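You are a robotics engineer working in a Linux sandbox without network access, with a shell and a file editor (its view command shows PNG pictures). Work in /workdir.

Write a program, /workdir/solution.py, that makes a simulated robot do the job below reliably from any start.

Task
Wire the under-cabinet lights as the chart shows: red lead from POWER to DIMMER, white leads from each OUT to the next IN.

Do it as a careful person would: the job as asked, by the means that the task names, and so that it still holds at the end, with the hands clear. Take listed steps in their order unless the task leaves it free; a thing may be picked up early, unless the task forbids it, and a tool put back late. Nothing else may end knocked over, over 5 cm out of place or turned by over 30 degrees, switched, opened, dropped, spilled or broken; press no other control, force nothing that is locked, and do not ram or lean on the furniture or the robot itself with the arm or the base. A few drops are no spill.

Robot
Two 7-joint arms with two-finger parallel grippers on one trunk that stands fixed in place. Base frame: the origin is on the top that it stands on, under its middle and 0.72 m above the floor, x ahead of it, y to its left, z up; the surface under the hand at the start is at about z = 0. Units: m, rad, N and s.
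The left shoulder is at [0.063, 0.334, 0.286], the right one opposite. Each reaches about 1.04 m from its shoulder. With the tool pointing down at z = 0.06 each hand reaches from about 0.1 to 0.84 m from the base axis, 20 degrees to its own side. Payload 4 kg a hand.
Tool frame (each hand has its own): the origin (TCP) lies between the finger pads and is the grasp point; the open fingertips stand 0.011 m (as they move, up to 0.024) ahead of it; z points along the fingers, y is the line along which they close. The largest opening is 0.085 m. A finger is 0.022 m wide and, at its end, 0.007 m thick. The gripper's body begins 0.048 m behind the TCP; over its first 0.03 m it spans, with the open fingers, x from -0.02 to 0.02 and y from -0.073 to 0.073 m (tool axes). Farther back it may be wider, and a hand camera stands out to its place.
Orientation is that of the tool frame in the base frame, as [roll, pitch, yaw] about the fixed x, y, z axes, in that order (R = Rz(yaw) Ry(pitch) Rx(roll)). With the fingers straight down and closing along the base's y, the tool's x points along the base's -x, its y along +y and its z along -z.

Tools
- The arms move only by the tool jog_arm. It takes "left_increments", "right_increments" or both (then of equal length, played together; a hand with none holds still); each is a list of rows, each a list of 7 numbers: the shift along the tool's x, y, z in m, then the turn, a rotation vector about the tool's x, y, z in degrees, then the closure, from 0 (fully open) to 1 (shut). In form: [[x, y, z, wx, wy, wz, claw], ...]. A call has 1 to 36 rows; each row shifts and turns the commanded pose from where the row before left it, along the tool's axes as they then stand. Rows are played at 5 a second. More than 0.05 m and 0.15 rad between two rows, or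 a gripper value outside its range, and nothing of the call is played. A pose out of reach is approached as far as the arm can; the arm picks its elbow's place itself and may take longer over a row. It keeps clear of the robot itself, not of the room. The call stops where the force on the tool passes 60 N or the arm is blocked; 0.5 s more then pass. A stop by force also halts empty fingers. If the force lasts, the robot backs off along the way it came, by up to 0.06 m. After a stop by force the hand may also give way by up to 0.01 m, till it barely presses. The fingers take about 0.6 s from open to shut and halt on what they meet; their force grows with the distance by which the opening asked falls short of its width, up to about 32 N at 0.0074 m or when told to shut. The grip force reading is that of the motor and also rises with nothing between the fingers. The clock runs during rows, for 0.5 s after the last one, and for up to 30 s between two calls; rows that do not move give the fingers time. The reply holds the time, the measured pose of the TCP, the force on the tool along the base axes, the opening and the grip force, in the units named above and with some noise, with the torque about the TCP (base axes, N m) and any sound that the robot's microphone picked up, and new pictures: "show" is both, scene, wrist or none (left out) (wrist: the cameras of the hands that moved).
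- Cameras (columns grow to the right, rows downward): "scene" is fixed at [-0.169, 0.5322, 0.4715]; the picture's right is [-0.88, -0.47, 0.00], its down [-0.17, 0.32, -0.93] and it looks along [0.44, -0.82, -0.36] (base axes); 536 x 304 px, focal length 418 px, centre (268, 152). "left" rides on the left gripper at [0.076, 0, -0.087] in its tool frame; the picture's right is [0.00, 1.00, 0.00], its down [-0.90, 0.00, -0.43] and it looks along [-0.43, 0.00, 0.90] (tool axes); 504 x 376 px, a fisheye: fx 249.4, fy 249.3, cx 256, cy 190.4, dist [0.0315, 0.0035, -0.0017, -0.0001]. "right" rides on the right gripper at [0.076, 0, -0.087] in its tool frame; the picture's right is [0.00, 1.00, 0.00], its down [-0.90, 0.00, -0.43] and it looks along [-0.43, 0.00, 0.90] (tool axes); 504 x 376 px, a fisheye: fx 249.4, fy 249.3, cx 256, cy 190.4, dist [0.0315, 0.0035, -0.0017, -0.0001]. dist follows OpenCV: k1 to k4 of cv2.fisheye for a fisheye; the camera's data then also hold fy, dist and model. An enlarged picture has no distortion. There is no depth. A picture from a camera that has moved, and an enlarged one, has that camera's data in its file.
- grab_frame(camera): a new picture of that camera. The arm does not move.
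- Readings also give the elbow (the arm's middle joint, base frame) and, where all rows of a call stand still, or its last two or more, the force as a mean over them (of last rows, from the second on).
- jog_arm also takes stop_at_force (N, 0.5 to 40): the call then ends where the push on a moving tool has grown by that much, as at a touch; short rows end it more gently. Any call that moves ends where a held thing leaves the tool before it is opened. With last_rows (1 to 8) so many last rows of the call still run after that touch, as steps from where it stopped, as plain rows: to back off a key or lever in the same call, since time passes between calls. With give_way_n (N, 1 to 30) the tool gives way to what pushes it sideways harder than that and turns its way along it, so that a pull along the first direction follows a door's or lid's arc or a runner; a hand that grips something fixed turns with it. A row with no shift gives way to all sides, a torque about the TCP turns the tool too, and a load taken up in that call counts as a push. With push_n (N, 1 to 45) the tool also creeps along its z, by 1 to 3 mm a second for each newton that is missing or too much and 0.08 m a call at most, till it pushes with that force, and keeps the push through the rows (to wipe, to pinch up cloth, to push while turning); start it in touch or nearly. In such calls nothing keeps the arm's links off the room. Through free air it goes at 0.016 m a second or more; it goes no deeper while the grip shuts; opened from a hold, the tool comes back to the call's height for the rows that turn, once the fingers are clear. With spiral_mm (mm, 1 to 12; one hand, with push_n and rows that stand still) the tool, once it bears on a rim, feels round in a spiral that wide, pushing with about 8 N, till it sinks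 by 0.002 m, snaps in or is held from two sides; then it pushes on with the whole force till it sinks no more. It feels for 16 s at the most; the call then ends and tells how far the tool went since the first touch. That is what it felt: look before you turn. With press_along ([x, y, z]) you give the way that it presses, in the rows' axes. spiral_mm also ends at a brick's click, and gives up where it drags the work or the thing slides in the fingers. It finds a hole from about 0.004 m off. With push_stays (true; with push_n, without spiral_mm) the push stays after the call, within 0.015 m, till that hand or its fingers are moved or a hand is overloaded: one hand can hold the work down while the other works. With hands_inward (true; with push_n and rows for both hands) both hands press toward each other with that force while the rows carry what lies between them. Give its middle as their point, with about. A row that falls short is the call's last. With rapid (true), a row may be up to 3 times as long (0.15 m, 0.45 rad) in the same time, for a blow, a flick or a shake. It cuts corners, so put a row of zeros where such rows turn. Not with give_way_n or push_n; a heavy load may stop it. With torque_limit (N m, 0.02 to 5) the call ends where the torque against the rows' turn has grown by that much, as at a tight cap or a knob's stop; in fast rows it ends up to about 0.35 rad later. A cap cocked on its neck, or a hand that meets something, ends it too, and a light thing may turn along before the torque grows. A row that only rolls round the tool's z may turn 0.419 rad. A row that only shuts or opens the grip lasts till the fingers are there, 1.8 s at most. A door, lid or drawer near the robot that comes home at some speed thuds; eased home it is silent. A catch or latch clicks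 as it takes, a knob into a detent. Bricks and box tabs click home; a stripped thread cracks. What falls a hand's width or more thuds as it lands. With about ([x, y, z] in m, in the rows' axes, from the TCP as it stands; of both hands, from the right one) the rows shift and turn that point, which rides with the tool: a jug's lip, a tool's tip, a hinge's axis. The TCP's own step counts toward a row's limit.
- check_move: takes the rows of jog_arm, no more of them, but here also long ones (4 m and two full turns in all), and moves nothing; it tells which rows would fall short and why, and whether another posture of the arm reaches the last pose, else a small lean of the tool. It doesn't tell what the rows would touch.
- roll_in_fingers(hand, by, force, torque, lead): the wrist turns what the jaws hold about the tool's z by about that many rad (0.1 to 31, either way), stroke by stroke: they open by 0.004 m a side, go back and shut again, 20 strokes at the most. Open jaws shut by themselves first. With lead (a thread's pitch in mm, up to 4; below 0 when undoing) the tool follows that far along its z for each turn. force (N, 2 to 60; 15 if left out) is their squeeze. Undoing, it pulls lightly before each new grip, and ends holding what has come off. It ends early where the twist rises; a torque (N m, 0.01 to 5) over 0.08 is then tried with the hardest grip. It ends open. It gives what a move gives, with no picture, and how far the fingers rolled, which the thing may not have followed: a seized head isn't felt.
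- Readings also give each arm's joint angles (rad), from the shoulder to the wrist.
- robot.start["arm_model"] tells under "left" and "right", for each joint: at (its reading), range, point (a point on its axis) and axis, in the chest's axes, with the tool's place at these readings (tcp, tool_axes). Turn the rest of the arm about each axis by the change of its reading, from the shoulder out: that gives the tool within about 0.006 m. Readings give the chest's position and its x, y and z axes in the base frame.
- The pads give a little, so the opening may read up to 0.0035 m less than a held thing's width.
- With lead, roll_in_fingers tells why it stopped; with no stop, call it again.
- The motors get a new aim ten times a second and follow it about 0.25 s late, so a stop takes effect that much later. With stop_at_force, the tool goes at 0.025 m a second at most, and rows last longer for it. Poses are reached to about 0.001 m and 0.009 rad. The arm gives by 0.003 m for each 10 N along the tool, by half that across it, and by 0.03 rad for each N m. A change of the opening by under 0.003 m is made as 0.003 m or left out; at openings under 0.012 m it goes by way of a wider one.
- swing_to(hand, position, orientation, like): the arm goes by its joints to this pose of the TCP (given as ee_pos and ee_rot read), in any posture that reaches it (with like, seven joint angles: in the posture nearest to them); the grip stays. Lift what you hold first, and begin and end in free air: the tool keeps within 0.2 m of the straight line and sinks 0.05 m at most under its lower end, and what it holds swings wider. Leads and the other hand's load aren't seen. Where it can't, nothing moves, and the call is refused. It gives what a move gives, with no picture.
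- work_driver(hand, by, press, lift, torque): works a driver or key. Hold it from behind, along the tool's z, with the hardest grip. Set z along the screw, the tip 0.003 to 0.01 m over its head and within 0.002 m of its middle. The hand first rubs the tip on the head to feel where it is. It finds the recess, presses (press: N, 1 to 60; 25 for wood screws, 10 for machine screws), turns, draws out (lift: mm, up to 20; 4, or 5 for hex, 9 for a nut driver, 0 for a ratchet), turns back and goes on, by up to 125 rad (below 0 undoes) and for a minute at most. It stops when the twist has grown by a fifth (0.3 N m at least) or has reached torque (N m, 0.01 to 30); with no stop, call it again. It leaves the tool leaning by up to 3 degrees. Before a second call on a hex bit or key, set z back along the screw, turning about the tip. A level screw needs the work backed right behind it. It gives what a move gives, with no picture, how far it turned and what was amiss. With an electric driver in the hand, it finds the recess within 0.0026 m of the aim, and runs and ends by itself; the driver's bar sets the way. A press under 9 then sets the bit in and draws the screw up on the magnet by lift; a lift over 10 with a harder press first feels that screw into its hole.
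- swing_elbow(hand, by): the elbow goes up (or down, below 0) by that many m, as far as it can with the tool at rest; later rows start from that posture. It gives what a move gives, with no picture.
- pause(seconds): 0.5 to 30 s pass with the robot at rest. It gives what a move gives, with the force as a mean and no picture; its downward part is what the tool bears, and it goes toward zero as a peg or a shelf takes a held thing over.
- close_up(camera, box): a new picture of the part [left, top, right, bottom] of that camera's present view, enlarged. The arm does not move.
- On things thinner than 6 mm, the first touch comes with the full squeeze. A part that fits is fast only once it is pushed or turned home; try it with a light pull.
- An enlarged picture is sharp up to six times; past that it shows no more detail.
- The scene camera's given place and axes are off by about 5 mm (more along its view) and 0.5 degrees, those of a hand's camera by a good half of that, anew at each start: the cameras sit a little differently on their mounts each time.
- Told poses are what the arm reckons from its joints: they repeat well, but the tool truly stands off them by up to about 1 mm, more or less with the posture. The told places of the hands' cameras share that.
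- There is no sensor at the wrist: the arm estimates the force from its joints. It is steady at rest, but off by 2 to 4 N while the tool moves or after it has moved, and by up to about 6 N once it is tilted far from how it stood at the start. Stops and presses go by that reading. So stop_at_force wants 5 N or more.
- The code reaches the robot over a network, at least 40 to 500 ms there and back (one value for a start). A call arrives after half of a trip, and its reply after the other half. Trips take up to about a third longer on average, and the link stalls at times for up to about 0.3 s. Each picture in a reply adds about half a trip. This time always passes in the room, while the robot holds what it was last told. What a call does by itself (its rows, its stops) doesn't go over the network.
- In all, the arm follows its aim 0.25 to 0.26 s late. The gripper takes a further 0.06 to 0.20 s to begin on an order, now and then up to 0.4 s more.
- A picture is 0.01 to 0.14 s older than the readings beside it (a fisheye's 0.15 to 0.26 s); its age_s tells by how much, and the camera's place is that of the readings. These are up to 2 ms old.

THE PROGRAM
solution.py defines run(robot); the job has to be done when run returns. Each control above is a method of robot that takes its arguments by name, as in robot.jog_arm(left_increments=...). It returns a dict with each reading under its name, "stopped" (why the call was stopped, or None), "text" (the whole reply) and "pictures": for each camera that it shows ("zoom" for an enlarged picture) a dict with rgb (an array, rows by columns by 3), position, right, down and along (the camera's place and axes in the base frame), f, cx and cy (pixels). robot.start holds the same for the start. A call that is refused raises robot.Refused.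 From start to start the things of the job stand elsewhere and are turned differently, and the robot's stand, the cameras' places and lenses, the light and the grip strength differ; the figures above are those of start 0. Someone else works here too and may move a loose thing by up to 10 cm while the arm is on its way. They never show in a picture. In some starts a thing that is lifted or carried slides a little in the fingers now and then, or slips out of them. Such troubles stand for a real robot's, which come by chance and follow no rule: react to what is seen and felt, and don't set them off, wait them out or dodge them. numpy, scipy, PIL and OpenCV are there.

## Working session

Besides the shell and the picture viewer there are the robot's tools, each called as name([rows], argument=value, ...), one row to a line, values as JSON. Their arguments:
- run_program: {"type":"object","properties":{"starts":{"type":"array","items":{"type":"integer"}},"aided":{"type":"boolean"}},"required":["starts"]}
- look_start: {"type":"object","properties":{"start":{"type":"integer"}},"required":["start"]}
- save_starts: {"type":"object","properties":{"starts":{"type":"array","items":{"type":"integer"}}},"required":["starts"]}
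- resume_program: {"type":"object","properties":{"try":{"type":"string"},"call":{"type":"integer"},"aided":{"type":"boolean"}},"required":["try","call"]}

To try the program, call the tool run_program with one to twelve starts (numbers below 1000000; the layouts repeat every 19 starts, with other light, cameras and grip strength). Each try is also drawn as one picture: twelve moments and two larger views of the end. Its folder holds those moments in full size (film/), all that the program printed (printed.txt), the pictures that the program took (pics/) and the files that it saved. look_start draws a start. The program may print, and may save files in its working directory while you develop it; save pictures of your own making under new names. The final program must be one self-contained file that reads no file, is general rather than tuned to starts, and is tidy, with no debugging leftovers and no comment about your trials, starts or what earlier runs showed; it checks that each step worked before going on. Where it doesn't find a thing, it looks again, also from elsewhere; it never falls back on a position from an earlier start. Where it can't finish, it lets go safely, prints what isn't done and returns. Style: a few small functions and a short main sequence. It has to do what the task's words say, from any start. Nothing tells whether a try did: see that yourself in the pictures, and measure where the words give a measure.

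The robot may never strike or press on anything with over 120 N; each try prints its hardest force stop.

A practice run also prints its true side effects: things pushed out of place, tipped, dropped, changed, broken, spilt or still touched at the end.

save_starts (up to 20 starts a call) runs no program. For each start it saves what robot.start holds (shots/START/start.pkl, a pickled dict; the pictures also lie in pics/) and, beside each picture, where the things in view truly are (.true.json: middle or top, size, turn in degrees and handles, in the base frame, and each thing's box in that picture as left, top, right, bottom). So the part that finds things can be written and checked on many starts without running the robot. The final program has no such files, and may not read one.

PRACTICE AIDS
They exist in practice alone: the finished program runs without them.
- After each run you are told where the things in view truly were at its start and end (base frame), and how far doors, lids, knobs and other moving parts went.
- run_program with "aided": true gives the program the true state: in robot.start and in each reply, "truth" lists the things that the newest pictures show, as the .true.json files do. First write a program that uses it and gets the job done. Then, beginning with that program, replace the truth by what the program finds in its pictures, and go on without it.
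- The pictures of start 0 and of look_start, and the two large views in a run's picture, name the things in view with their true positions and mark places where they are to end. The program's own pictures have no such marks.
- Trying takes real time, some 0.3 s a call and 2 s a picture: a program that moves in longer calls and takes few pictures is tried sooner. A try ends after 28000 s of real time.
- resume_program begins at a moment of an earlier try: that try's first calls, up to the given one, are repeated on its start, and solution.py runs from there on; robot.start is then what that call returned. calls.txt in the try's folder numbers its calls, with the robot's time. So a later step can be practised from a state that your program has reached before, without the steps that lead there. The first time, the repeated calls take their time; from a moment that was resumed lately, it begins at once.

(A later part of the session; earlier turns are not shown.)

```bash
cd /workdir && cat src/d_body.py src/e_plan.py
```

```text
# ---------------------------------------------------------------- the arms and the room that they need

SHOULDER = {"left": np.array([0.06, 0.33, 0.286]), "right": np.array([0.06, -0.33, 0.286])}
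SENSE = {"left": np.array([-1, 1, 1, 1, 1, 1, 1]), "right": np.array([1, 1, -1, 1, -1, 1, -1])}
BRACKET = (-0.12, -0.032, 0.085), (0.062, 0.032, 0.11)
UPPER_ARM, FOREARM, HAND = 0.421, 0.314, 0.3095
LOWEST = np.array([-2.9, -1.0, -2.9, 0.35, -2.9, -1.98, -2.9])
HIGHEST = np.array([2.9, 1.9, 2.9, 2.505, 2.9, 1.98, 2.9])
EFFORT = np.array([1, 1, 0.7, 1, 0.5, 0.6, 0.3])
PARKED = np.array([0, 0, 0, 0.5, 0, -0.4, 0])
SWIVELS = np.array([0, 0.2, -0.2, 0.45, -0.45, 0.75, -0.75])
ABOUT_FACE = np.diag([-1.0, -1, 1])


def euler(axes, angles):
    return Rotation.from_euler(axes, angles).as_matrix()


def forward(hand, postures):
    """Elbow, wrist and tool pose for each row of joint angles."""
    angles = np.atleast_2d(postures) * SENSE[hand]
    upper = euler("ZYZ", angles[:, :3])
    lower = upper @ euler("Y", angles[:, 3:4])
    elbow = SHOULDER[hand] + UPPER_ARM * upper[:, :, 2]
    wrist = elbow + FOREARM * lower[:, :, 2]
    tool = np.tile(np.eye(4), (len(angles), 1, 1))
    tool[:, :3, :3] = lower @ euler("ZYZ", angles[:, 4:]) @ ABOUT_FACE
    tool[:, :3, 3] = wrist + HAND * tool[:, :3, 2]
    return elbow, wrist, tool


def ball_joint(turn, flipped):
    """The z-y-z angles of rotations, with the middle angle below zero where flipped."""
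    sign = np.where(flipped, -1, 1)
    return np.stack([np.arctan2(sign * turn[..., 1, 2], sign * turn[..., 0, 2]),
                     sign * np.arccos(np.clip(turn[..., 2, 2], -1, 1)),
                     np.arctan2(sign * turn[..., 2, 1], -sign * turn[..., 2, 0])], axis=-1)


def backward(hand, tools):
    """Joint angles for tool poses, with one more axis: each swivel of the elbow, with either flip of the wrist."""
    tools = np.asarray(tools)[..., None, :, :]
    reach = tools[..., :3, 3] - HAND * tools[..., :3, 2] - SHOULDER[hand]
    span, along = length(reach)[..., None], unit(reach)
    side = unit(np.cross((0, 0, 1), along))
    axis = np.cos(SWIVELS)[:, None] * side + np.sin(SWIVELS)[:, None] * np.cross(along, side)
    rise = np.arccos(np.clip((UPPER_ARM ** 2 + span ** 2 - FOREARM ** 2) / (2 * UPPER_ARM * span), -1, 1))
    first = np.cos(rise) * along + np.sin(rise) * np.cross(along, axis)
    second = unit(reach - UPPER_ARM * first)
    upper, lower = (np.stack([np.cross(axis, link), axis, link], axis=-1) for link in (first, second))
    shoulder = ball_joint(upper, upper[..., 2, 0] > 0)
    bend = np.arccos(np.clip((first * second).sum(-1, keepdims=True), -1, 1))
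    turn = lower.swapaxes(-1, -2) @ tools[..., :3, :3] @ ABOUT_FACE
    flips = [np.concatenate([shoulder, bend, ball_joint(turn, flip)], axis=-1) for flip in (False, True)]
    return np.concatenate(flips, axis=-2) * SENSE[hand]


def hand_balls(width):
    """Balls (x, y, z, radius) in the tool frame that cover the hand, with more to spare away from the tips."""
    tip, pad = finger_tip(width), width / 2
    half = [(x, pad + 0.0035, tip - z, 0.0035) for x in (-0.0078, 0.0078) for z in (0.0032, 0.009, 0.015)]
    half += [(x, pad + 0.0065, tip - z, 0.0065) for x in (-0.005, 0.005) for z in (0.022, 0.03, 0.038)]
    half += [(x, pad + y, tip - z, 0.012) for x in (-0.008, 0.008) for y, z in ((0.011, 0.052), (0.027, 0.066))]
    half += [(0, 0.046 + 0.1 * width, -0.067, 0.022), (0, 0.018, -0.066, 0.026), (0.064, 0.024, -0.152, 0.032)]
    middle = [(0, 0, -0.105, 0.048), (0, 0, -0.15, 0.052), (0, 0, -0.2, 0.054), (0, 0, -0.25, 0.056),
              (-0.04, 0, -0.098, 0.028), (-0.04, 0, -0.12, 0.028), (0.085, 0, -0.098, 0.03), (0.055, 0, -0.112, 0.022)]
    return np.vstack([half, np.multiply(half, (1, -1, 1, 1)), middle])


def guarded_points(width):
    """The points of the hand that the robot's own guard keeps away from the arms' columns."""
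    tip, pad = finger_tip(width), width / 2
    half = [(x, *rest) for x in (-0.008, 0.008)
            for rest in ((pad + 0.0046, tip - 0.004), (pad + 0.026, tip - 0.05), (0.056 + 0.12 * width, -0.066))]
    half += [(-0.048, 0.013, -0.086), (-0.048, 0.013, -0.1)]
    return np.vstack([half, np.multiply(half, (1, -1, 1))])


def box_distance(points, low, high):
    outside = np.abs(points - np.add(low, high) / 2) - np.subtract(high, low) / 2
    return length(np.maximum(outside, 0))


def rod_distance(points, a, b, radius):
    offset, span = points - a, np.subtract(b, a)
    share = np.clip(np.einsum("...i,...i", offset, span) / length(span) ** 2, 0, 1)
    return length(offset - share[..., None] * span) - radius


def behind_robot(eye, points):
    """Whether the trunk's foot, its bracket or an arm's column stands between an eye above them and the points."""
    low, high = (points + (eye - points) * np.clip((z - points[:, 2:]) / (eye[2] - points[:, 2:]), 0, 1) for z in (0.035, 0.1))
    columns = [rod_distance(top[:2], points[:, :2], eye[:2], 0.046) for top in SHOULDER.values()]
    foot = (np.minimum(length(low[:, :2]), length(points[:, :2])) < 0.05) & (points[:, 2] < 0.035)
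    return foot | (np.min(columns, axis=0) < 0) | (box_distance(high, *BRACKET) == 0)


class Room:
    """What a hand and its arm have to keep clear of, and what that leaves them at each socket."""

    def __init__(self, rail, postures):
        self.rail, self.postures = rail, postures
        self.chart = None
        self.plugged = set()
        self.working = None
        self.puts, self.lays = {}, {}

    def fixture_distance(self, points):
        """To the rail with its modules, the chart and the wall."""
        local = apply(inverse(self.rail), points)
        gap = BENCH[1][1] - local[..., 1]
        low = local[..., 2] < 0.16
        if low.any():
            gap[low] = np.min([gap[low]] + [box_distance(local[low], *box) for box in RAIL_BOXES], axis=0)
        if self.chart is None:
            return np.minimum(gap, box_distance(local, (-0.3, 0.17, 0), (0.6, BENCH[1][1], CHART_HEIGHT)))
        x, y, z = np.moveaxis(apply(inverse(self.chart), points), -1, 0)
        front = (CHART_LEAN * z - CHART_HEIGHT * y) / np.hypot(CHART_LEAN, CHART_HEIGHT)
        return np.minimum(gap, np.max([front, np.abs(x) - CHART_WIDTH / 2, y - CHART_DEPTH, z - CHART_HEIGHT], axis=0))

    def robot_distance(self, points, hand):
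        """To the trunk, both arms' columns, and the other arm."""
        other = HANDS[hand == "left"]
        elbow, wrist, tool = (part[0] for part in forward(other, self.postures[other]))
        rods = [((0, 0, 0), (0, 0, 0.035), 0.05), ((-0.01, 0, 0.1), (-0.18, 0, 0.85), 0.028),
                ((-0.17, 0, 0.86), (-0.09, 0, 0.84), 0.075),
                (SHOULDER[other], elbow, 0.075), (elbow, wrist, 0.07), (wrist, tool[:3, 3], 0.11)]
        for top in SHOULDER.values():
            rods += [(top * (1, 1, 0), top, 0.046), (top, top + (0, 0, 0.01), 0.068)]
        return np.min([rod_distance(points, *rod) for rod in rods]
                      + [box_distance(points, *BRACKET)], axis=0)

    def distance(self, points, hand):
        return np.minimum(self.fixture_distance(points), self.robot_distance(points, hand))

    def clearance(self, hand, postures, width, floor):
        """The least free space round arm and hand in each posture, all but the fingers kept above the height floor."""
        shape, postures = np.shape(postures)[:-1], np.reshape(postures, (-1, 7))
        result = np.full(len(postures), -1.0)
        within = np.all((postures > LOWEST) & (postures < HIGHEST), axis=1)
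        if within.any():
            elbow, wrist, tool = forward(hand, postures[within])
            balls = hand_balls(width)
            points, guarded = (local @ tool[:, :3, :3].swapaxes(1, 2) + tool[:, None, :3, 3]
                               for local in (balls[:, :3], guarded_points(width)))
            guard = rod_distance(np.abs(guarded - (0.0643, 0, 0)), (0, 0.3326, 0.052), (0, 0.3326, 0.3), 0.0625)
            own = rod_distance(points, SHOULDER[hand], elbow[:, None], 0.055)
            steps = np.linspace(0, 1, 6)[:, None]
            links = np.concatenate([elbow[:, None] + 0.5 * steps * (SHOULDER[hand] - elbow)[:, None],
                                    wrist[:, None] + steps * (elbow - wrist)[:, None]], axis=1)
            around = np.minimum(self.distance(points, hand), own) - balls[:, 3]
            above = np.where(balls[:, 3] > 0.007, points[..., 2] - balls[:, 3] - floor, 1)
            result[within] = np.hstack([around, above, guard, self.distance(links, hand) - 0.068]).min(1)
        return result.reshape(shape)


# ---------------------------------------------------------------- planning

GRIPS = [(side, np.radians(lean)) for side in (1, -1) for lean in (0, 5, 12, 20, 28, 38, -15)]
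APPROACHES = [(np.radians(roll), gap) for gap in (0.004, 0.0006) for roll in (0, 15, -15, 28, -28, 40, -40, 48, -48)]
LAYS = np.radians(np.arange(-80, 81, 16))
HOLD, AJAR, OPEN = 0.013, 0.022, 0.032
CARRY_HEIGHT, LAY_LENGTH = 0.35, 0.21


def grip_pose(side, lean):
    """The tool in the plug's frame: camera on the pin's side (1) or the lead's (-1), hand leaning over the pin.

    The fingertips end just above the table, and far enough back to leave the socket's module untouched.
    """
    setback = max(0.0015, 0.011 / np.cos(lean) + 0.012 * np.tan(lean) + 0.003 - PLUG_FRONT)
    height = 0.0012 - PLUG_HALF + 0.011 * abs(np.sin(lean))
    tips = pose((height * np.tan(lean) - setback, 0, height), (0, lean, 0))
    return tips @ np.diag([side, -side, -1.0, 1]) @ pose((0, 0, -finger_tip(HOLD)))


GRIP_POSES = np.array([grip_pose(*grip) for grip in GRIPS])
GRIP_COSTS = np.array([1.5 * lean ** 2 + 0.2 * (side < 0) for side, lean in GRIPS])
APPROACH_COSTS = np.array([1.5 * roll ** 2 + 1.5 * (gap < 0.003) for roll, gap in APPROACHES])


def shifted(t, by):
    """A pose moved along the base's axes."""
    return pose(by) @ t


def strain(postures):
    """How awkward postures are: twisted, stretched, or near the end of a joint's range."""
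    excess = np.maximum(np.abs(postures) - (2.5, 1.4, 2.0, 2.45, 2.0, 1.8, 2.4), 0)
    return (excess @ (2, 1, 1, 4, 1, 2, 2) + 2 * np.maximum(0.8 - postures[..., 3], 0)
            + 0.1 * np.abs(postures[..., [2, 4]]).sum(-1))


def rate_ways(room, hand, ways, width, floor):
    """For ways (..., step, 4, 4) of the tool: the postures (..., branch, step, 7) and each branch's cost."""
    postures = backward(hand, ways).swapaxes(-2, -3)
    gap = room.clearance(hand, postures, width, floor).min(-1)
    smooth = np.abs(np.diff(postures, axis=-2)).max((-1, -2), initial=0) < 1.0
    cost = strain(postures).max(-1) + 0.6 * np.abs(np.tile(SWIVELS, 2)) + 60 * np.maximum(0.008 - gap, 0)
    return postures, np.where((gap > 0) & smooth, cost, np.inf)


def pick_way(plug, grip):
    """The tool before the plug, nearer, round it, and lifted with it toward its lead."""
    tool = plug @ grip
    lifted = shifted(tool, (0, 0, 0.06) - 0.025 * plug[:3, 0])
    return np.array([tool @ pose((0, 0, -0.07)), tool @ pose((0, 0, -0.03)), tool, lifted])


def socket_ways(rail, socket):
    """For each approach, the plug over the module, above its place, with a gap before the socket, and home."""
    ways = []
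    for roll, gap in APPROACHES:
        home = seat(rail, socket, roll)
        before = home @ pose((-PIN - gap, 0, 0))
        ways.append([shifted(home @ pose((0.012, 0, 0)), (0, 0, 0.06)), shifted(before, (0, 0, 0.02)), before, home])
    return np.array(ways)


def rate_picks(room, hand, plug):
    """Postures and costs by grip and branch for taking a plug."""
    postures, cost = rate_ways(room, hand, np.array([pick_way(plug, grip) for grip in GRIP_POSES]), OPEN, 0.012)
    return postures, cost + GRIP_COSTS[:, None] + 0.4 * (hand != room.working)


def rate_puts(room, hand, socket):
    """Postures and costs by grip, approach and branch for putting a plug into a socket.

    The hand stays above the plugs in the other sockets, unless there is no such way.
    """
    ways = socket_ways(room.rail, socket) @ GRIP_POSES[:, None, None]
    postures, cost = rate_ways(room, hand, ways, HOLD, 0.033)
    if np.isinf(cost.min()):
        cost = rate_ways(room, hand, ways, HOLD, 0.021)[1] + 4
    return postures, cost + APPROACH_COSTS[:, None]


def lead_turn(room, first, second, plug):
    """The turn of a lead's loose plug that takes it to its socket without a twist in the lead."""
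    sense = np.sign(SOCKETS[second] - SOCKETS[first])
    return sense * (np.pi - 1.2) - wrap(heading(plug) - heading(room.rail) + np.pi / 2 - sense * 1.2)


def tether(room, socket, hand, grip):
    """A rule for tool poses while the held plug's lead is in a socket: how much of the lead is to spare."""
    anchor = anchor_of(room.rail, socket)

    def slack(tools):
        tails = (tools @ inverse(grip) @ (PLUG_TAIL, 0, 0, 1))[..., :3]
        line = np.linspace(anchor, tails, 8)[2:]
        return np.minimum(CABLE - 0.02 - length(tails - anchor), room.robot_distance(line, hand).min(0) + 0.03)

    return slack


@dataclass
class Plan:
    """How one plug gets into one socket; grip and approach are indices, pick, put and lay hold postures.

    The plan for a lead's first plug has a lay, that for its second plug a tether.
    """
    cost: float
    hand: str
    plug: np.ndarray
    grip: int
    pick: np.ndarray
    socket: str
    approach: int
    put: np.ndarray
    lay: np.ndarray = None
    tether: callable = None


def second_plans(room, plugs, first, second):
    """Plans for one of the (cost, plug) pairs that may be the loose end of the lead in the socket first."""
    plans = []
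    for hand, (extra, plug) in itertools.product(HANDS, plugs):
        picks, pick_cost = rate_picks(room, hand, plug)
        postures, put_cost = room.puts[hand, second]
        for g, grip in enumerate(GRIP_POSES):
            cost = pick_cost[g][:, None, None] + put_cost[g]
            if np.isinf(cost.min()):
                continue
            a, r, b = np.nonzero(cost < cost.min() + 1.5)
            starts, ends, slack = picks[g, a, -1], postures[g, r, b, 0], tether(room, first, hand, grip)
            tools = forward(hand, np.linspace(starts, ends, 10).reshape(-1, 7))[2].reshape(10, -1, 4, 4)
            turn = wrap(np.diff(heading(tools @ inverse(grip)), axis=0)).sum(0)
            twisted = np.abs(turn - lead_turn(room, first, second, plug)) > np.pi
            total = extra + cost[a, r, b] + 4.0 * twisted + 0.3 * length((ends - starts) * EFFORT)
            for kind in set(twisted):
                k = np.where(twisted == kind, total, np.inf).argmin()
                detour = 10 * max(-slack(tools[:, k]).min(), 0)
                plans.append(Plan(total[k] + detour, hand, plug, g, picks[g, a[k]], second, r[k], ends[k], tether=slack))
    return plans


def laid_plug(room, socket, angle):
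    """Where the trailing plug comes to lie when its lead is laid out from a socket at this angle to straight out."""
    return room.rail @ flat_pose(SOCKETS[socket], -0.03, PLUG_HALF, angle - np.pi / 2) @ pose((LAY_LENGTH, 0, 0))


def rate_lays(room, first, second):
    """For each angle of laying, the cost of the lead's bow touching the robot and of fetching the trailing plug."""
    costs = np.full(len(LAYS), np.inf)
    for k, angle in enumerate(LAYS):
        plug = laid_plug(room, first, angle)
        starts = apply(plug, (-LAY_LENGTH + 0.02, 0, 0)), apply(room.rail, (SOCKETS[first], -0.105, 0.01))
        straight, bowed = room.robot_distance(np.linspace(starts, apply(plug, (0.03, 0, 0)), 12), "left").T
        if straight.min() > 0.003 and straight[-2] > 0.04:
            best = min((plan.cost for plan in second_plans(room, [(0, plug)], first, second)), default=np.inf)
            costs[k] = (1.3 * best + 20 * max(0.1 - straight[-2], 0) + 0.3 * angle ** 2
                        + 25 * np.maximum(0.01 - bowed, 0).sum())
    return costs


def lay_costs(room, socket, plugged):
    """For each angle of laying, its own cost and that of the trailing plug landing near a finished lead's loop."""
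    places = apply(inverse(room.rail), [laid_plug(room, socket, angle)[:3, 3] for angle in LAYS])
    loops = [((SOCKETS[a] - 0.01, -0.14, 0), (SOCKETS[b] + 0.01, 0, 0.05)) for _, a, b in WIRING if {a, b} <= plugged]
    return room.lays[socket] + sum(40 * np.clip(0.06 - box_distance(places, *loop), 0, 0.08) for loop in loops)


def lay_way(room, socket, angle, hover):
    """The held plug on its way down, so that the trailing plug lands at its place and tips away from the socket."""
    out = (laid_plug(room, socket, angle)[:3, 3] + 0.04 * room.rail[:3, 1] - hover[:3, 3]) * (1, 1, 0)
    steps = ((1, CARRY_HEIGHT), (0.95, 0.26), (0.5, 0.185), (0, hover[2, 3]))
    return np.array([shifted(hover, share * out + (0, 0, z - hover[2, 3])) for share, z in steps])


def first_plans(room, plugs, sockets):
    """Plans for taking one of the (cost, plug) pairs of loose leads to one of two sockets."""
    plans = []
    for hand in HANDS:
        rated = [rate_picks(room, hand, plug) for _, plug in plugs]
        picks = np.array([postures for postures, _ in rated])
        pick_cost = np.array([cost + extra for (_, cost), (extra, _) in zip(rated, plugs)])
        for socket in sockets:
            put_cost, lay_cost = room.puts[hand, socket][1], lay_costs(room, socket, room.plugged)
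            rough, hovers = pick_cost.min((0, 2))[:, None] + put_cost.min(2), socket_ways(room.rail, socket)[:, 0]
            for g, r in zip(*np.unravel_index(np.argsort(rough, axis=None)[:16], rough.shape)):
                if np.isfinite(rough[g, r] + lay_cost.min()):
                    ways = np.array([lay_way(room, socket, angle, hovers[r]) for angle in LAYS]) @ GRIP_POSES[g]
                    postures, way_cost = rate_ways(room, hand, ways, HOLD, 0.04)
                    cost = 0.3 * way_cost + lay_cost[:, None] + put_cost[g, r]
                    d, b = np.unravel_index(cost.argmin(), cost.shape)
                    p, a = np.unravel_index(pick_cost[:, g].argmin(), pick_cost[:, g].shape)
                    plans.append(Plan(cost[d, b] + pick_cost[p, g, a], hand, plugs[p][1], g, picks[p, g, a],
                                      socket, r, postures[d, b, -1], postures[d, b, :-1]))
    return [plan for plan in plans if np.isfinite(plan.cost)]


def lead_cost(room, sockets, plugged):
    """The least cost of putting a lead between two sockets; infinite where no hand can do it."""
    return min(room.puts[hand, socket][1].min() + lay_costs(room, socket, plugged).min()
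               for hand in HANDS for socket in sockets)


def wiring_order(room):
    """The red lead first, then the white ones: the awkward ones early, and with the most room for laying each."""
    def cost(order):
        return sum(min(lead_cost(room, lead[1:], set().union(*order[:k])), 1e3) * (1 + 0.2 * k)
                   for k, lead in enumerate(order))
    return min(([WIRING[0], *whites] for whites in itertools.permutations(WIRING[1:])), key=cost)


PINCH_TILTS = (0, 0.35, -0.35, 0.6, -0.6, 0.85, -0.85)
PINCHES = np.array([(x, y, skew, side, depth) for x in PINCH_TILTS for y in PINCH_TILTS if np.hypot(x, y) < 1
                    for skew in (0, 0.45, -0.45, 0.8, -0.8) for side in (0, np.pi) for depth in (0.014, 0.004)])
PINCH_POSES = np.array([pose(turn=(0, 0, skew + side)) @ pose(turn=(x, y, 0)) @ np.diag([1.0, -1, -1, 1])
                        for x, y, skew, side, _ in PINCHES])


def drag_plan(room, hand, point, along, target):
    """The cost, first posture and tool poses of the best way to pinch a cable at a point and bring it over a target."""
    tools = flat_pose(*point, np.arctan2(along[1], along[0])) @ PINCH_POSES
    corner, down = np.abs(tools[:, 2, :2]) @ (0.011, 0.018), -tools[:, 2, 2]
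    depth = np.minimum(PINCHES[:, 4], (point[2] - 0.001 - corner) / down)
    tools[:, :3, 3] += (depth - finger_tip(0))[:, None] * tools[:, :3, 2]
    extra = np.where(depth > 0, length(PINCHES[:, :3]) ** 2 + 60 * (0.014 - depth), np.inf)
    ways = np.stack([tools @ pose((0, 0, -0.06))] + [tools] * 4, axis=1)
    ways[:, 2:, :2, 3] += np.outer((0.25, 0.75, 1), (target - point)[:2])
    rise = target[2] + corner + depth * down - point[2]
    ways[:, 2:, 2, 3] += np.maximum(rise[:, None], (max(0.05 - point[2], 0.005),) * 2 + (-1,))
    keep = np.argsort(extra + rate_ways(room, hand, ways[:, 1:2], AJAR, 0.033)[1].min(1))[:80]
    postures, cost = rate_ways(room, hand, ways[keep], AJAR, 0.033)
    cost += extra[keep, None] + 0.4 * (hand != room.working)
    best = np.unravel_index(cost.argmin(), cost.shape)
    return cost[best], postures[best][0], ways[keep[best[0]]]


def advance(allowed, start, goal):
    """The last allowed posture on the straight line from start to goal."""
    line = np.linspace(start, goal, int(np.abs(goal - start).max() / 0.04) + 2)
    blocked = np.flatnonzero(~allowed(line[1:]))
    return line[blocked[0]] if len(blocked) else goal


def grow(allowed, tree, target):
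    """Extend the nearest of a tree's paths toward a target; returns the new path."""
    path = tree[np.argmin(length((np.array([path[-1] for path in tree]) - target) * EFFORT))]
    end = advance(allowed, path[-1], target)
    if np.abs(end - path[-1]).max() > 0.02:
        tree.append(path + [end])
    return path + [end]


def shorten(allowed, path, rng):
    """The path with its detours and needless stops cut out."""
    for _ in range(60 if len(path) > 2 else 0):
        i, j = np.sort(rng.integers(len(path) - 1, size=2))
        a, b = (path[k] + rng.random() * (path[k + 1] - path[k]) for k in (i, j))
        if i < j and advance(allowed, a, b) is b:
            path = path[:i + 1] + [a, b] + path[j + 1:]
    stops, here = [], 0
    while here < len(path) - 1:
        here = next(k for k in range(len(path) - 1, here, -1)
                    if k == here + 1 or advance(allowed, path[here], path[k]) is path[k])
        stops.append(path[here])
    return stops


def route(allowed, start, goal, rng):
    """Stops that lead from start to goal through allowed postures, by two random trees that meet; or None."""
    if advance(allowed, start, goal) is goal:
        return [goal]
    trees = [[start]], [[goal]]
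    for k in range(500):
        own, other = trees[k % 2], trees[1 - k % 2]
        base = own[rng.integers(len(own))][-1]
        targets = base + rng.uniform(0, 0.6) * (other[0][0] - base)
        targets = targets + rng.normal(size=(24, 7)) * rng.uniform(0.1, 0.6) * (1, 1, 0.5, 1, 0.5, 1, 2)
        out = grow(allowed, own, targets[np.argmax(allowed(targets))])
        back = grow(allowed, other, out[-1])
        if back[-1] is out[-1]:
            return shorten(allowed, (out + back[-2::-1])[::1 - 2 * (k % 2)], rng)
    return None
```

```bash
cd /workdir && cat src/f_robot.py
```

```text
# ---------------------------------------------------------------- the robot


class Setback(Exception):
    """A step did not work; the job goes on from a new look."""


class Refusal(Setback):
    """The robot refused a call, and nothing moved."""


class Worker:
    """The robot, its latest readings, and what it has learnt of its cameras and the room."""

    def __init__(self, robot):
        self.robot, self.state = robot, robot.start
        self.opening = {hand: 0.085 for hand in HANDS}
        self.lens = {hand: View(robot.start["pictures"][hand], self.tool(hand), 0.085, np.eye(4)) for hand in HANDS}
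        self.mount = {hand: np.eye(4) for hand in HANDS}
        self.sightings, self.heard = [], ""
        self.rng = np.random.default_rng(0)
        self.room = None
        self.stray, self.tried, self.missed = None, [], []

    def call(self, name, **arguments):
        try:
            reply = getattr(self.robot, name)(**arguments)
        except self.robot.Refused as refusal:
            raise Refusal(f"{name} was refused: {refusal}") from None
        self.state = {**self.state, **reply}
        self.heard += "".join(line for line in reply["text"].splitlines() if line.startswith("heard"))
        return reply

    def tool(self, hand):
        out = pose(self.state[hand + "_ee_pos"])
        out[:3, :3] = euler("xyz", self.state[hand + "_ee_rot"])
        return out

    def joints(self, hand):
        return np.array(self.state[hand + "_joint angles"])

    def width(self, hand):
        return self.state[hand + "_width"]

    def tries_near(self, point):
        return sum(length(point - spot) < 0.02 for spot in self.tried)

    def rows(self, hand, rows, **options):
        """Play rows of (shift, turn) at the present opening; returns why they were stopped, or None."""
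        claw = float(np.clip(1 - self.opening[hand] / 0.085, 0, 1))
        rows = [[*map(float, row[:3]), *map(float, np.degrees(row[3:])), claw] for row in rows]
        return self.call("jog_arm", **{hand + "_increments": rows}, **options)["stopped"]

    def jog(self, hand, tools, step=0.02, **options):
        """Go straight through tool poses; returns why the move was stopped, or None."""
        rows, here = [], self.tool(hand)
        for there in tools:
            change = unpose(inverse(here) @ there)
            count = int(max(length(change[:3]) / step, length(change[3:]) / 0.1)) + 1
            stations = [pose(*np.split(change * k / count, 2)) for k in range(count + 1)]
            rows += [unpose(inverse(a) @ b) for a, b in zip(stations, stations[1:])]
            here = there
        for first in range(0, len(rows), 36):
            stopped = self.rows(hand, rows[first:first + 36], **options)
            if stopped:
                return stopped
        return None

    def reach(self, hand, tools):
        """Go straight through tool poses in free air."""
        stopped = self.jog(hand, tools)
        if stopped or length(self.tool(hand)[:3, 3] - tools[-1][:3, 3]) > 0.005:
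            raise Setback(f"the {hand} hand did not get to its place: {stopped}")

    def spare(self, hand, tools, floor=0.012):
        """The free space round the arm at each of these tool poses, in the postures nearest to the present one."""
        postures = backward(hand, tools)
        nearest = length((postures - self.joints(hand)) * EFFORT).argmin(-1)
        postures = np.take_along_axis(postures, nearest[..., None, None], -2)[..., 0, :]
        return self.room.clearance(hand, postures, self.width(hand), floor)

    def step_aside(self, hand, tools):
        """Go toward the first of these nearby tool poses that leaves room."""
        self.jog(hand, [tools[np.argmax(np.minimum(self.spare(hand, np.array(tools)), 0.005))]])

    def force(self, hand):
        return np.array(self.state[hand + "_wrist_force"])

    def creep(self, hand, tool):
        """Go slowly to a tool pose; returns False if something firm is in the way."""
        before = self.force(hand)
        for _ in range(3):
            if not self.jog(hand, [tool], 0.005, stop_at_force=10):
                return True
            if length(self.force(hand) - before) > 6:
                break
        return length(self.tool(hand)[:3, 3] - tool[:3, 3]) < 0.0015

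    def fingers(self, hand, opening):
        self.opening[hand] = opening
        self.rows(hand, np.zeros((2, 6)))

    def holds(self, hand):
        return self.opening[hand] == 0 and self.width(hand) > 0.001

    def swing(self, hand, posture, piece=0.7):
        """Go to a posture straight in the joints, in pieces short enough to keep to that line."""
        start = self.joints(hand)
        count = int(np.max(np.abs(posture - start) * EFFORT) / piece) + 1
        for like in np.linspace(start, posture, count + 1)[1:]:
            tool = forward(hand, like)[2][0]
            angles = Rotation.from_matrix(tool[:3, :3]).as_euler("xyz")
            try:
                stopped = self.call("swing_to", hand=hand, position=tool[:3, 3].tolist(), orientation=angles.tolist(),
                                    like=like.tolist())["stopped"]
            except Refusal:
                if piece < 0.2:
                    raise
                self.swing(hand, posture, 0.45 * piece)
                return
            if stopped or length(self.tool(hand)[:3, 3] - tool[:3, 3]) > 0.02:
                raise Setback(f"the {hand} arm did not get through: {stopped}")

    def find_route(self, hand, start, goal, width, rule=None):
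        """A way through free air on which rule(tool poses) holds; only near its ends may it pass close to things."""
        ends = np.clip([start, goal], LOWEST + 0.001, HIGHEST - 0.001)

        def margin(postures):
            tools = forward(hand, postures)[2]
            tips = tools[:, 2, 3] + 0.025 * tools[:, 2, 2]
            gap = np.minimum(self.room.clearance(hand, postures, width, 0.04), tips - 0.045)
            return gap if rule is None else np.minimum(gap, rule(tools))

        at_ends = margin(ends) - 0.003

        def allowed(postures):
            needed = np.min(at_ends + 0.04 * length((postures[:, None] - ends) * EFFORT), axis=1)
            return margin(postures) > np.minimum(needed, 0.012)

        return route(allowed, *ends, self.rng)

    def move(self, hand, goals, rule=None):
        """Go to the first of these postures to which there is a way, with the other arm parked."""
        if self.room.working not in (None, hand):
            self.park()
        self.room.working = hand
        for goal in goals:
            stops = self.find_route(hand, self.joints(hand), goal, self.width(hand), rule)
            if stops:
                for posture in stops:
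                    self.swing(hand, posture)
                return
        raise Setback(f"no free way for the {hand} arm")

    def park(self):
        """Raise the working arm, if there is one, out of the way."""
        hand = self.room.working
        if hand:
            self.move(hand, [np.r_[PARKED[:6], 0.5 * self.joints(hand)[6]]])
            self.room.postures[hand], self.room.working = self.joints(hand), None

    def ranked(self, hand, tools, extra=0.0):
        """(cost, posture) of the best few ways to stand at one of these tool poses in free air."""
        postures, cost = rate_ways(self.room, hand, np.asarray(tools)[:, None], self.width(hand), 0.05)
        postures = postures[:, :, 0]
        cost = cost + np.reshape(extra, (-1, 1)) + 0.3 * length((postures - self.joints(hand)) * EFFORT)
        best = zip(*np.unravel_index(np.argsort(cost, axis=None)[:4], cost.shape))
        return [(cost[k], postures[k]) for k in best if np.isfinite(cost[k])]

    def picture(self, hand):
        self.call("pause", seconds=0.5)
        picture = self.call("grab_frame", camera=hand)["pictures"][hand]
        return View(picture, self.tool(hand), self.width(hand), self.mount[hand])

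    def enlarged(self, hand, point, radius, table):
        """An enlarged picture of the ball round a point."""
        lens = self.lens[hand]
        as_at_start = apply(lens.tool @ inverse(self.tool(hand) @ self.mount[hand]), point)
        half = np.clip(radius / length(as_at_start - lens.eye) * lens.focal[0], 42, 180)
        middle = np.clip(lens.project(as_at_start), half, np.subtract(lens.rgb.shape[1::-1], half))
        box = [int(edge) for edge in (*(middle - half), *(middle + half))]
        picture = self.call("close_up", camera=hand, box=box)["pictures"]["zoom"]
        return View(picture, self.tool(hand), self.width(hand), self.mount[hand], table)

    def look(self, point, distance, hands=HANDS, facings=(), weight=1.0):
        """A picture of a point from above; facings are the wanted yaws of its rows against the rail."""
        choices = []
        for hand in hands:
            camera = inverse(self.lens[hand].tool) @ self.lens[hand].camera
            yaws, tilts = (part.ravel() for part in np.meshgrid(np.arange(16) * np.pi / 8, (-0.5, -0.25, 0, 0.25)))
            cameras = np.array([flat_pose(*point, heading(self.room.rail) + yaw) @ pose(turn=(np.pi + tilt, 0, 0))
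                                @ pose((0, 0, -distance), (-0.2, 0, 0)) for yaw, tilt in zip(yaws, tilts)])
            sight = np.linspace(point, cameras[:, :3, 3], 12)[2:]
            extra = np.where(self.room.distance(sight, hand).min(0) > 0.015, 2 * tilts ** 2, 3)
            extra += weight * np.min([np.abs(wrap(yaws - facing)) for facing in facings], axis=0) if facings else 0
            choices += [(cost + 1.5 * (self.room.working not in (None, hand)), hand, posture)
                        for cost, posture in self.ranked(hand, cameras @ inverse(camera), extra)]
        if not choices:
            raise Setback("no hand can get a look there")
        choices.sort(key=lambda choice: choice[0])
        hand = choices[0][1]
        self.move(hand, [posture for _, who, posture in choices if who == hand])
        return self.picture(hand)

    def calibrate(self, hand):
        """Fit the rail's pose and the seat of the hand's camera to pictures of the modules from three sides."""
        spots = apply(self.room.rail, [(u, 0.04, 0.038) for u in (0.1, 0.2, 0.3)])
        spot = spots[np.argmin(np.abs(length(spots - SHOULDER[hand]) - 0.5))]
        facings = [0, np.pi / 2, np.pi, -np.pi / 2]
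        while sum(who == hand for who, *_ in self.sightings) < 3:
            if not facings:
                raise Setback("the modules' outlines are not clear in the pictures")
            view = self.look(spot, 0.26, [hand], facings, 3.0)
            facings.remove(min(facings, key=lambda f: abs(wrap(heading(view.camera) - heading(self.room.rail) - f))))
            found, information, matched = fit_outline([view], "white", MODULE_PARTS, self.room.rail,
                                                      (0.02, 0.02, 0.01, 0.03, 0.03, 0.03),
                                                      (0.012, 0.006, 0.003, 0.002), 0.005)
            if matched > 0.55:
                self.sightings.append((hand, view.tool, inverse(view.shift) @ found, information))
                self.room.rail, self.mount = adjust(self.room.rail, self.sightings)


def adjust(rail, sightings):
    """The rail's pose and the cameras' mounts that best explain all sightings of the rail."""
    def unpack(x):
        return rail @ flat_pose(*x[:4]), {hand: pose(*x[4 + 6 * k:10 + 6 * k].reshape(2, 3)) for k, hand in enumerate(HANDS)}

    def misses(x):
        place, mounts = unpack(x)
        out = [[place[2, 3] / 0.0005], x[4:] / np.tile(np.repeat([0.003, 0.005], 3), 2)]
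        for hand, tool, seen, information in sightings:
            spread = np.linalg.inv(information + np.eye(6)) + np.diag(np.repeat([0.0005, 0.0015], 3) ** 2)
            miss = unpose(inverse(place) @ tool @ mounts[hand] @ inverse(tool) @ seen)
            out.append(np.linalg.solve(np.linalg.cholesky(spread), miss))
        return np.concatenate(out)

    return unpack(least_squares(misses, np.zeros(16), loss="soft_l1", f_scale=2, x_scale=0.003).x)
```

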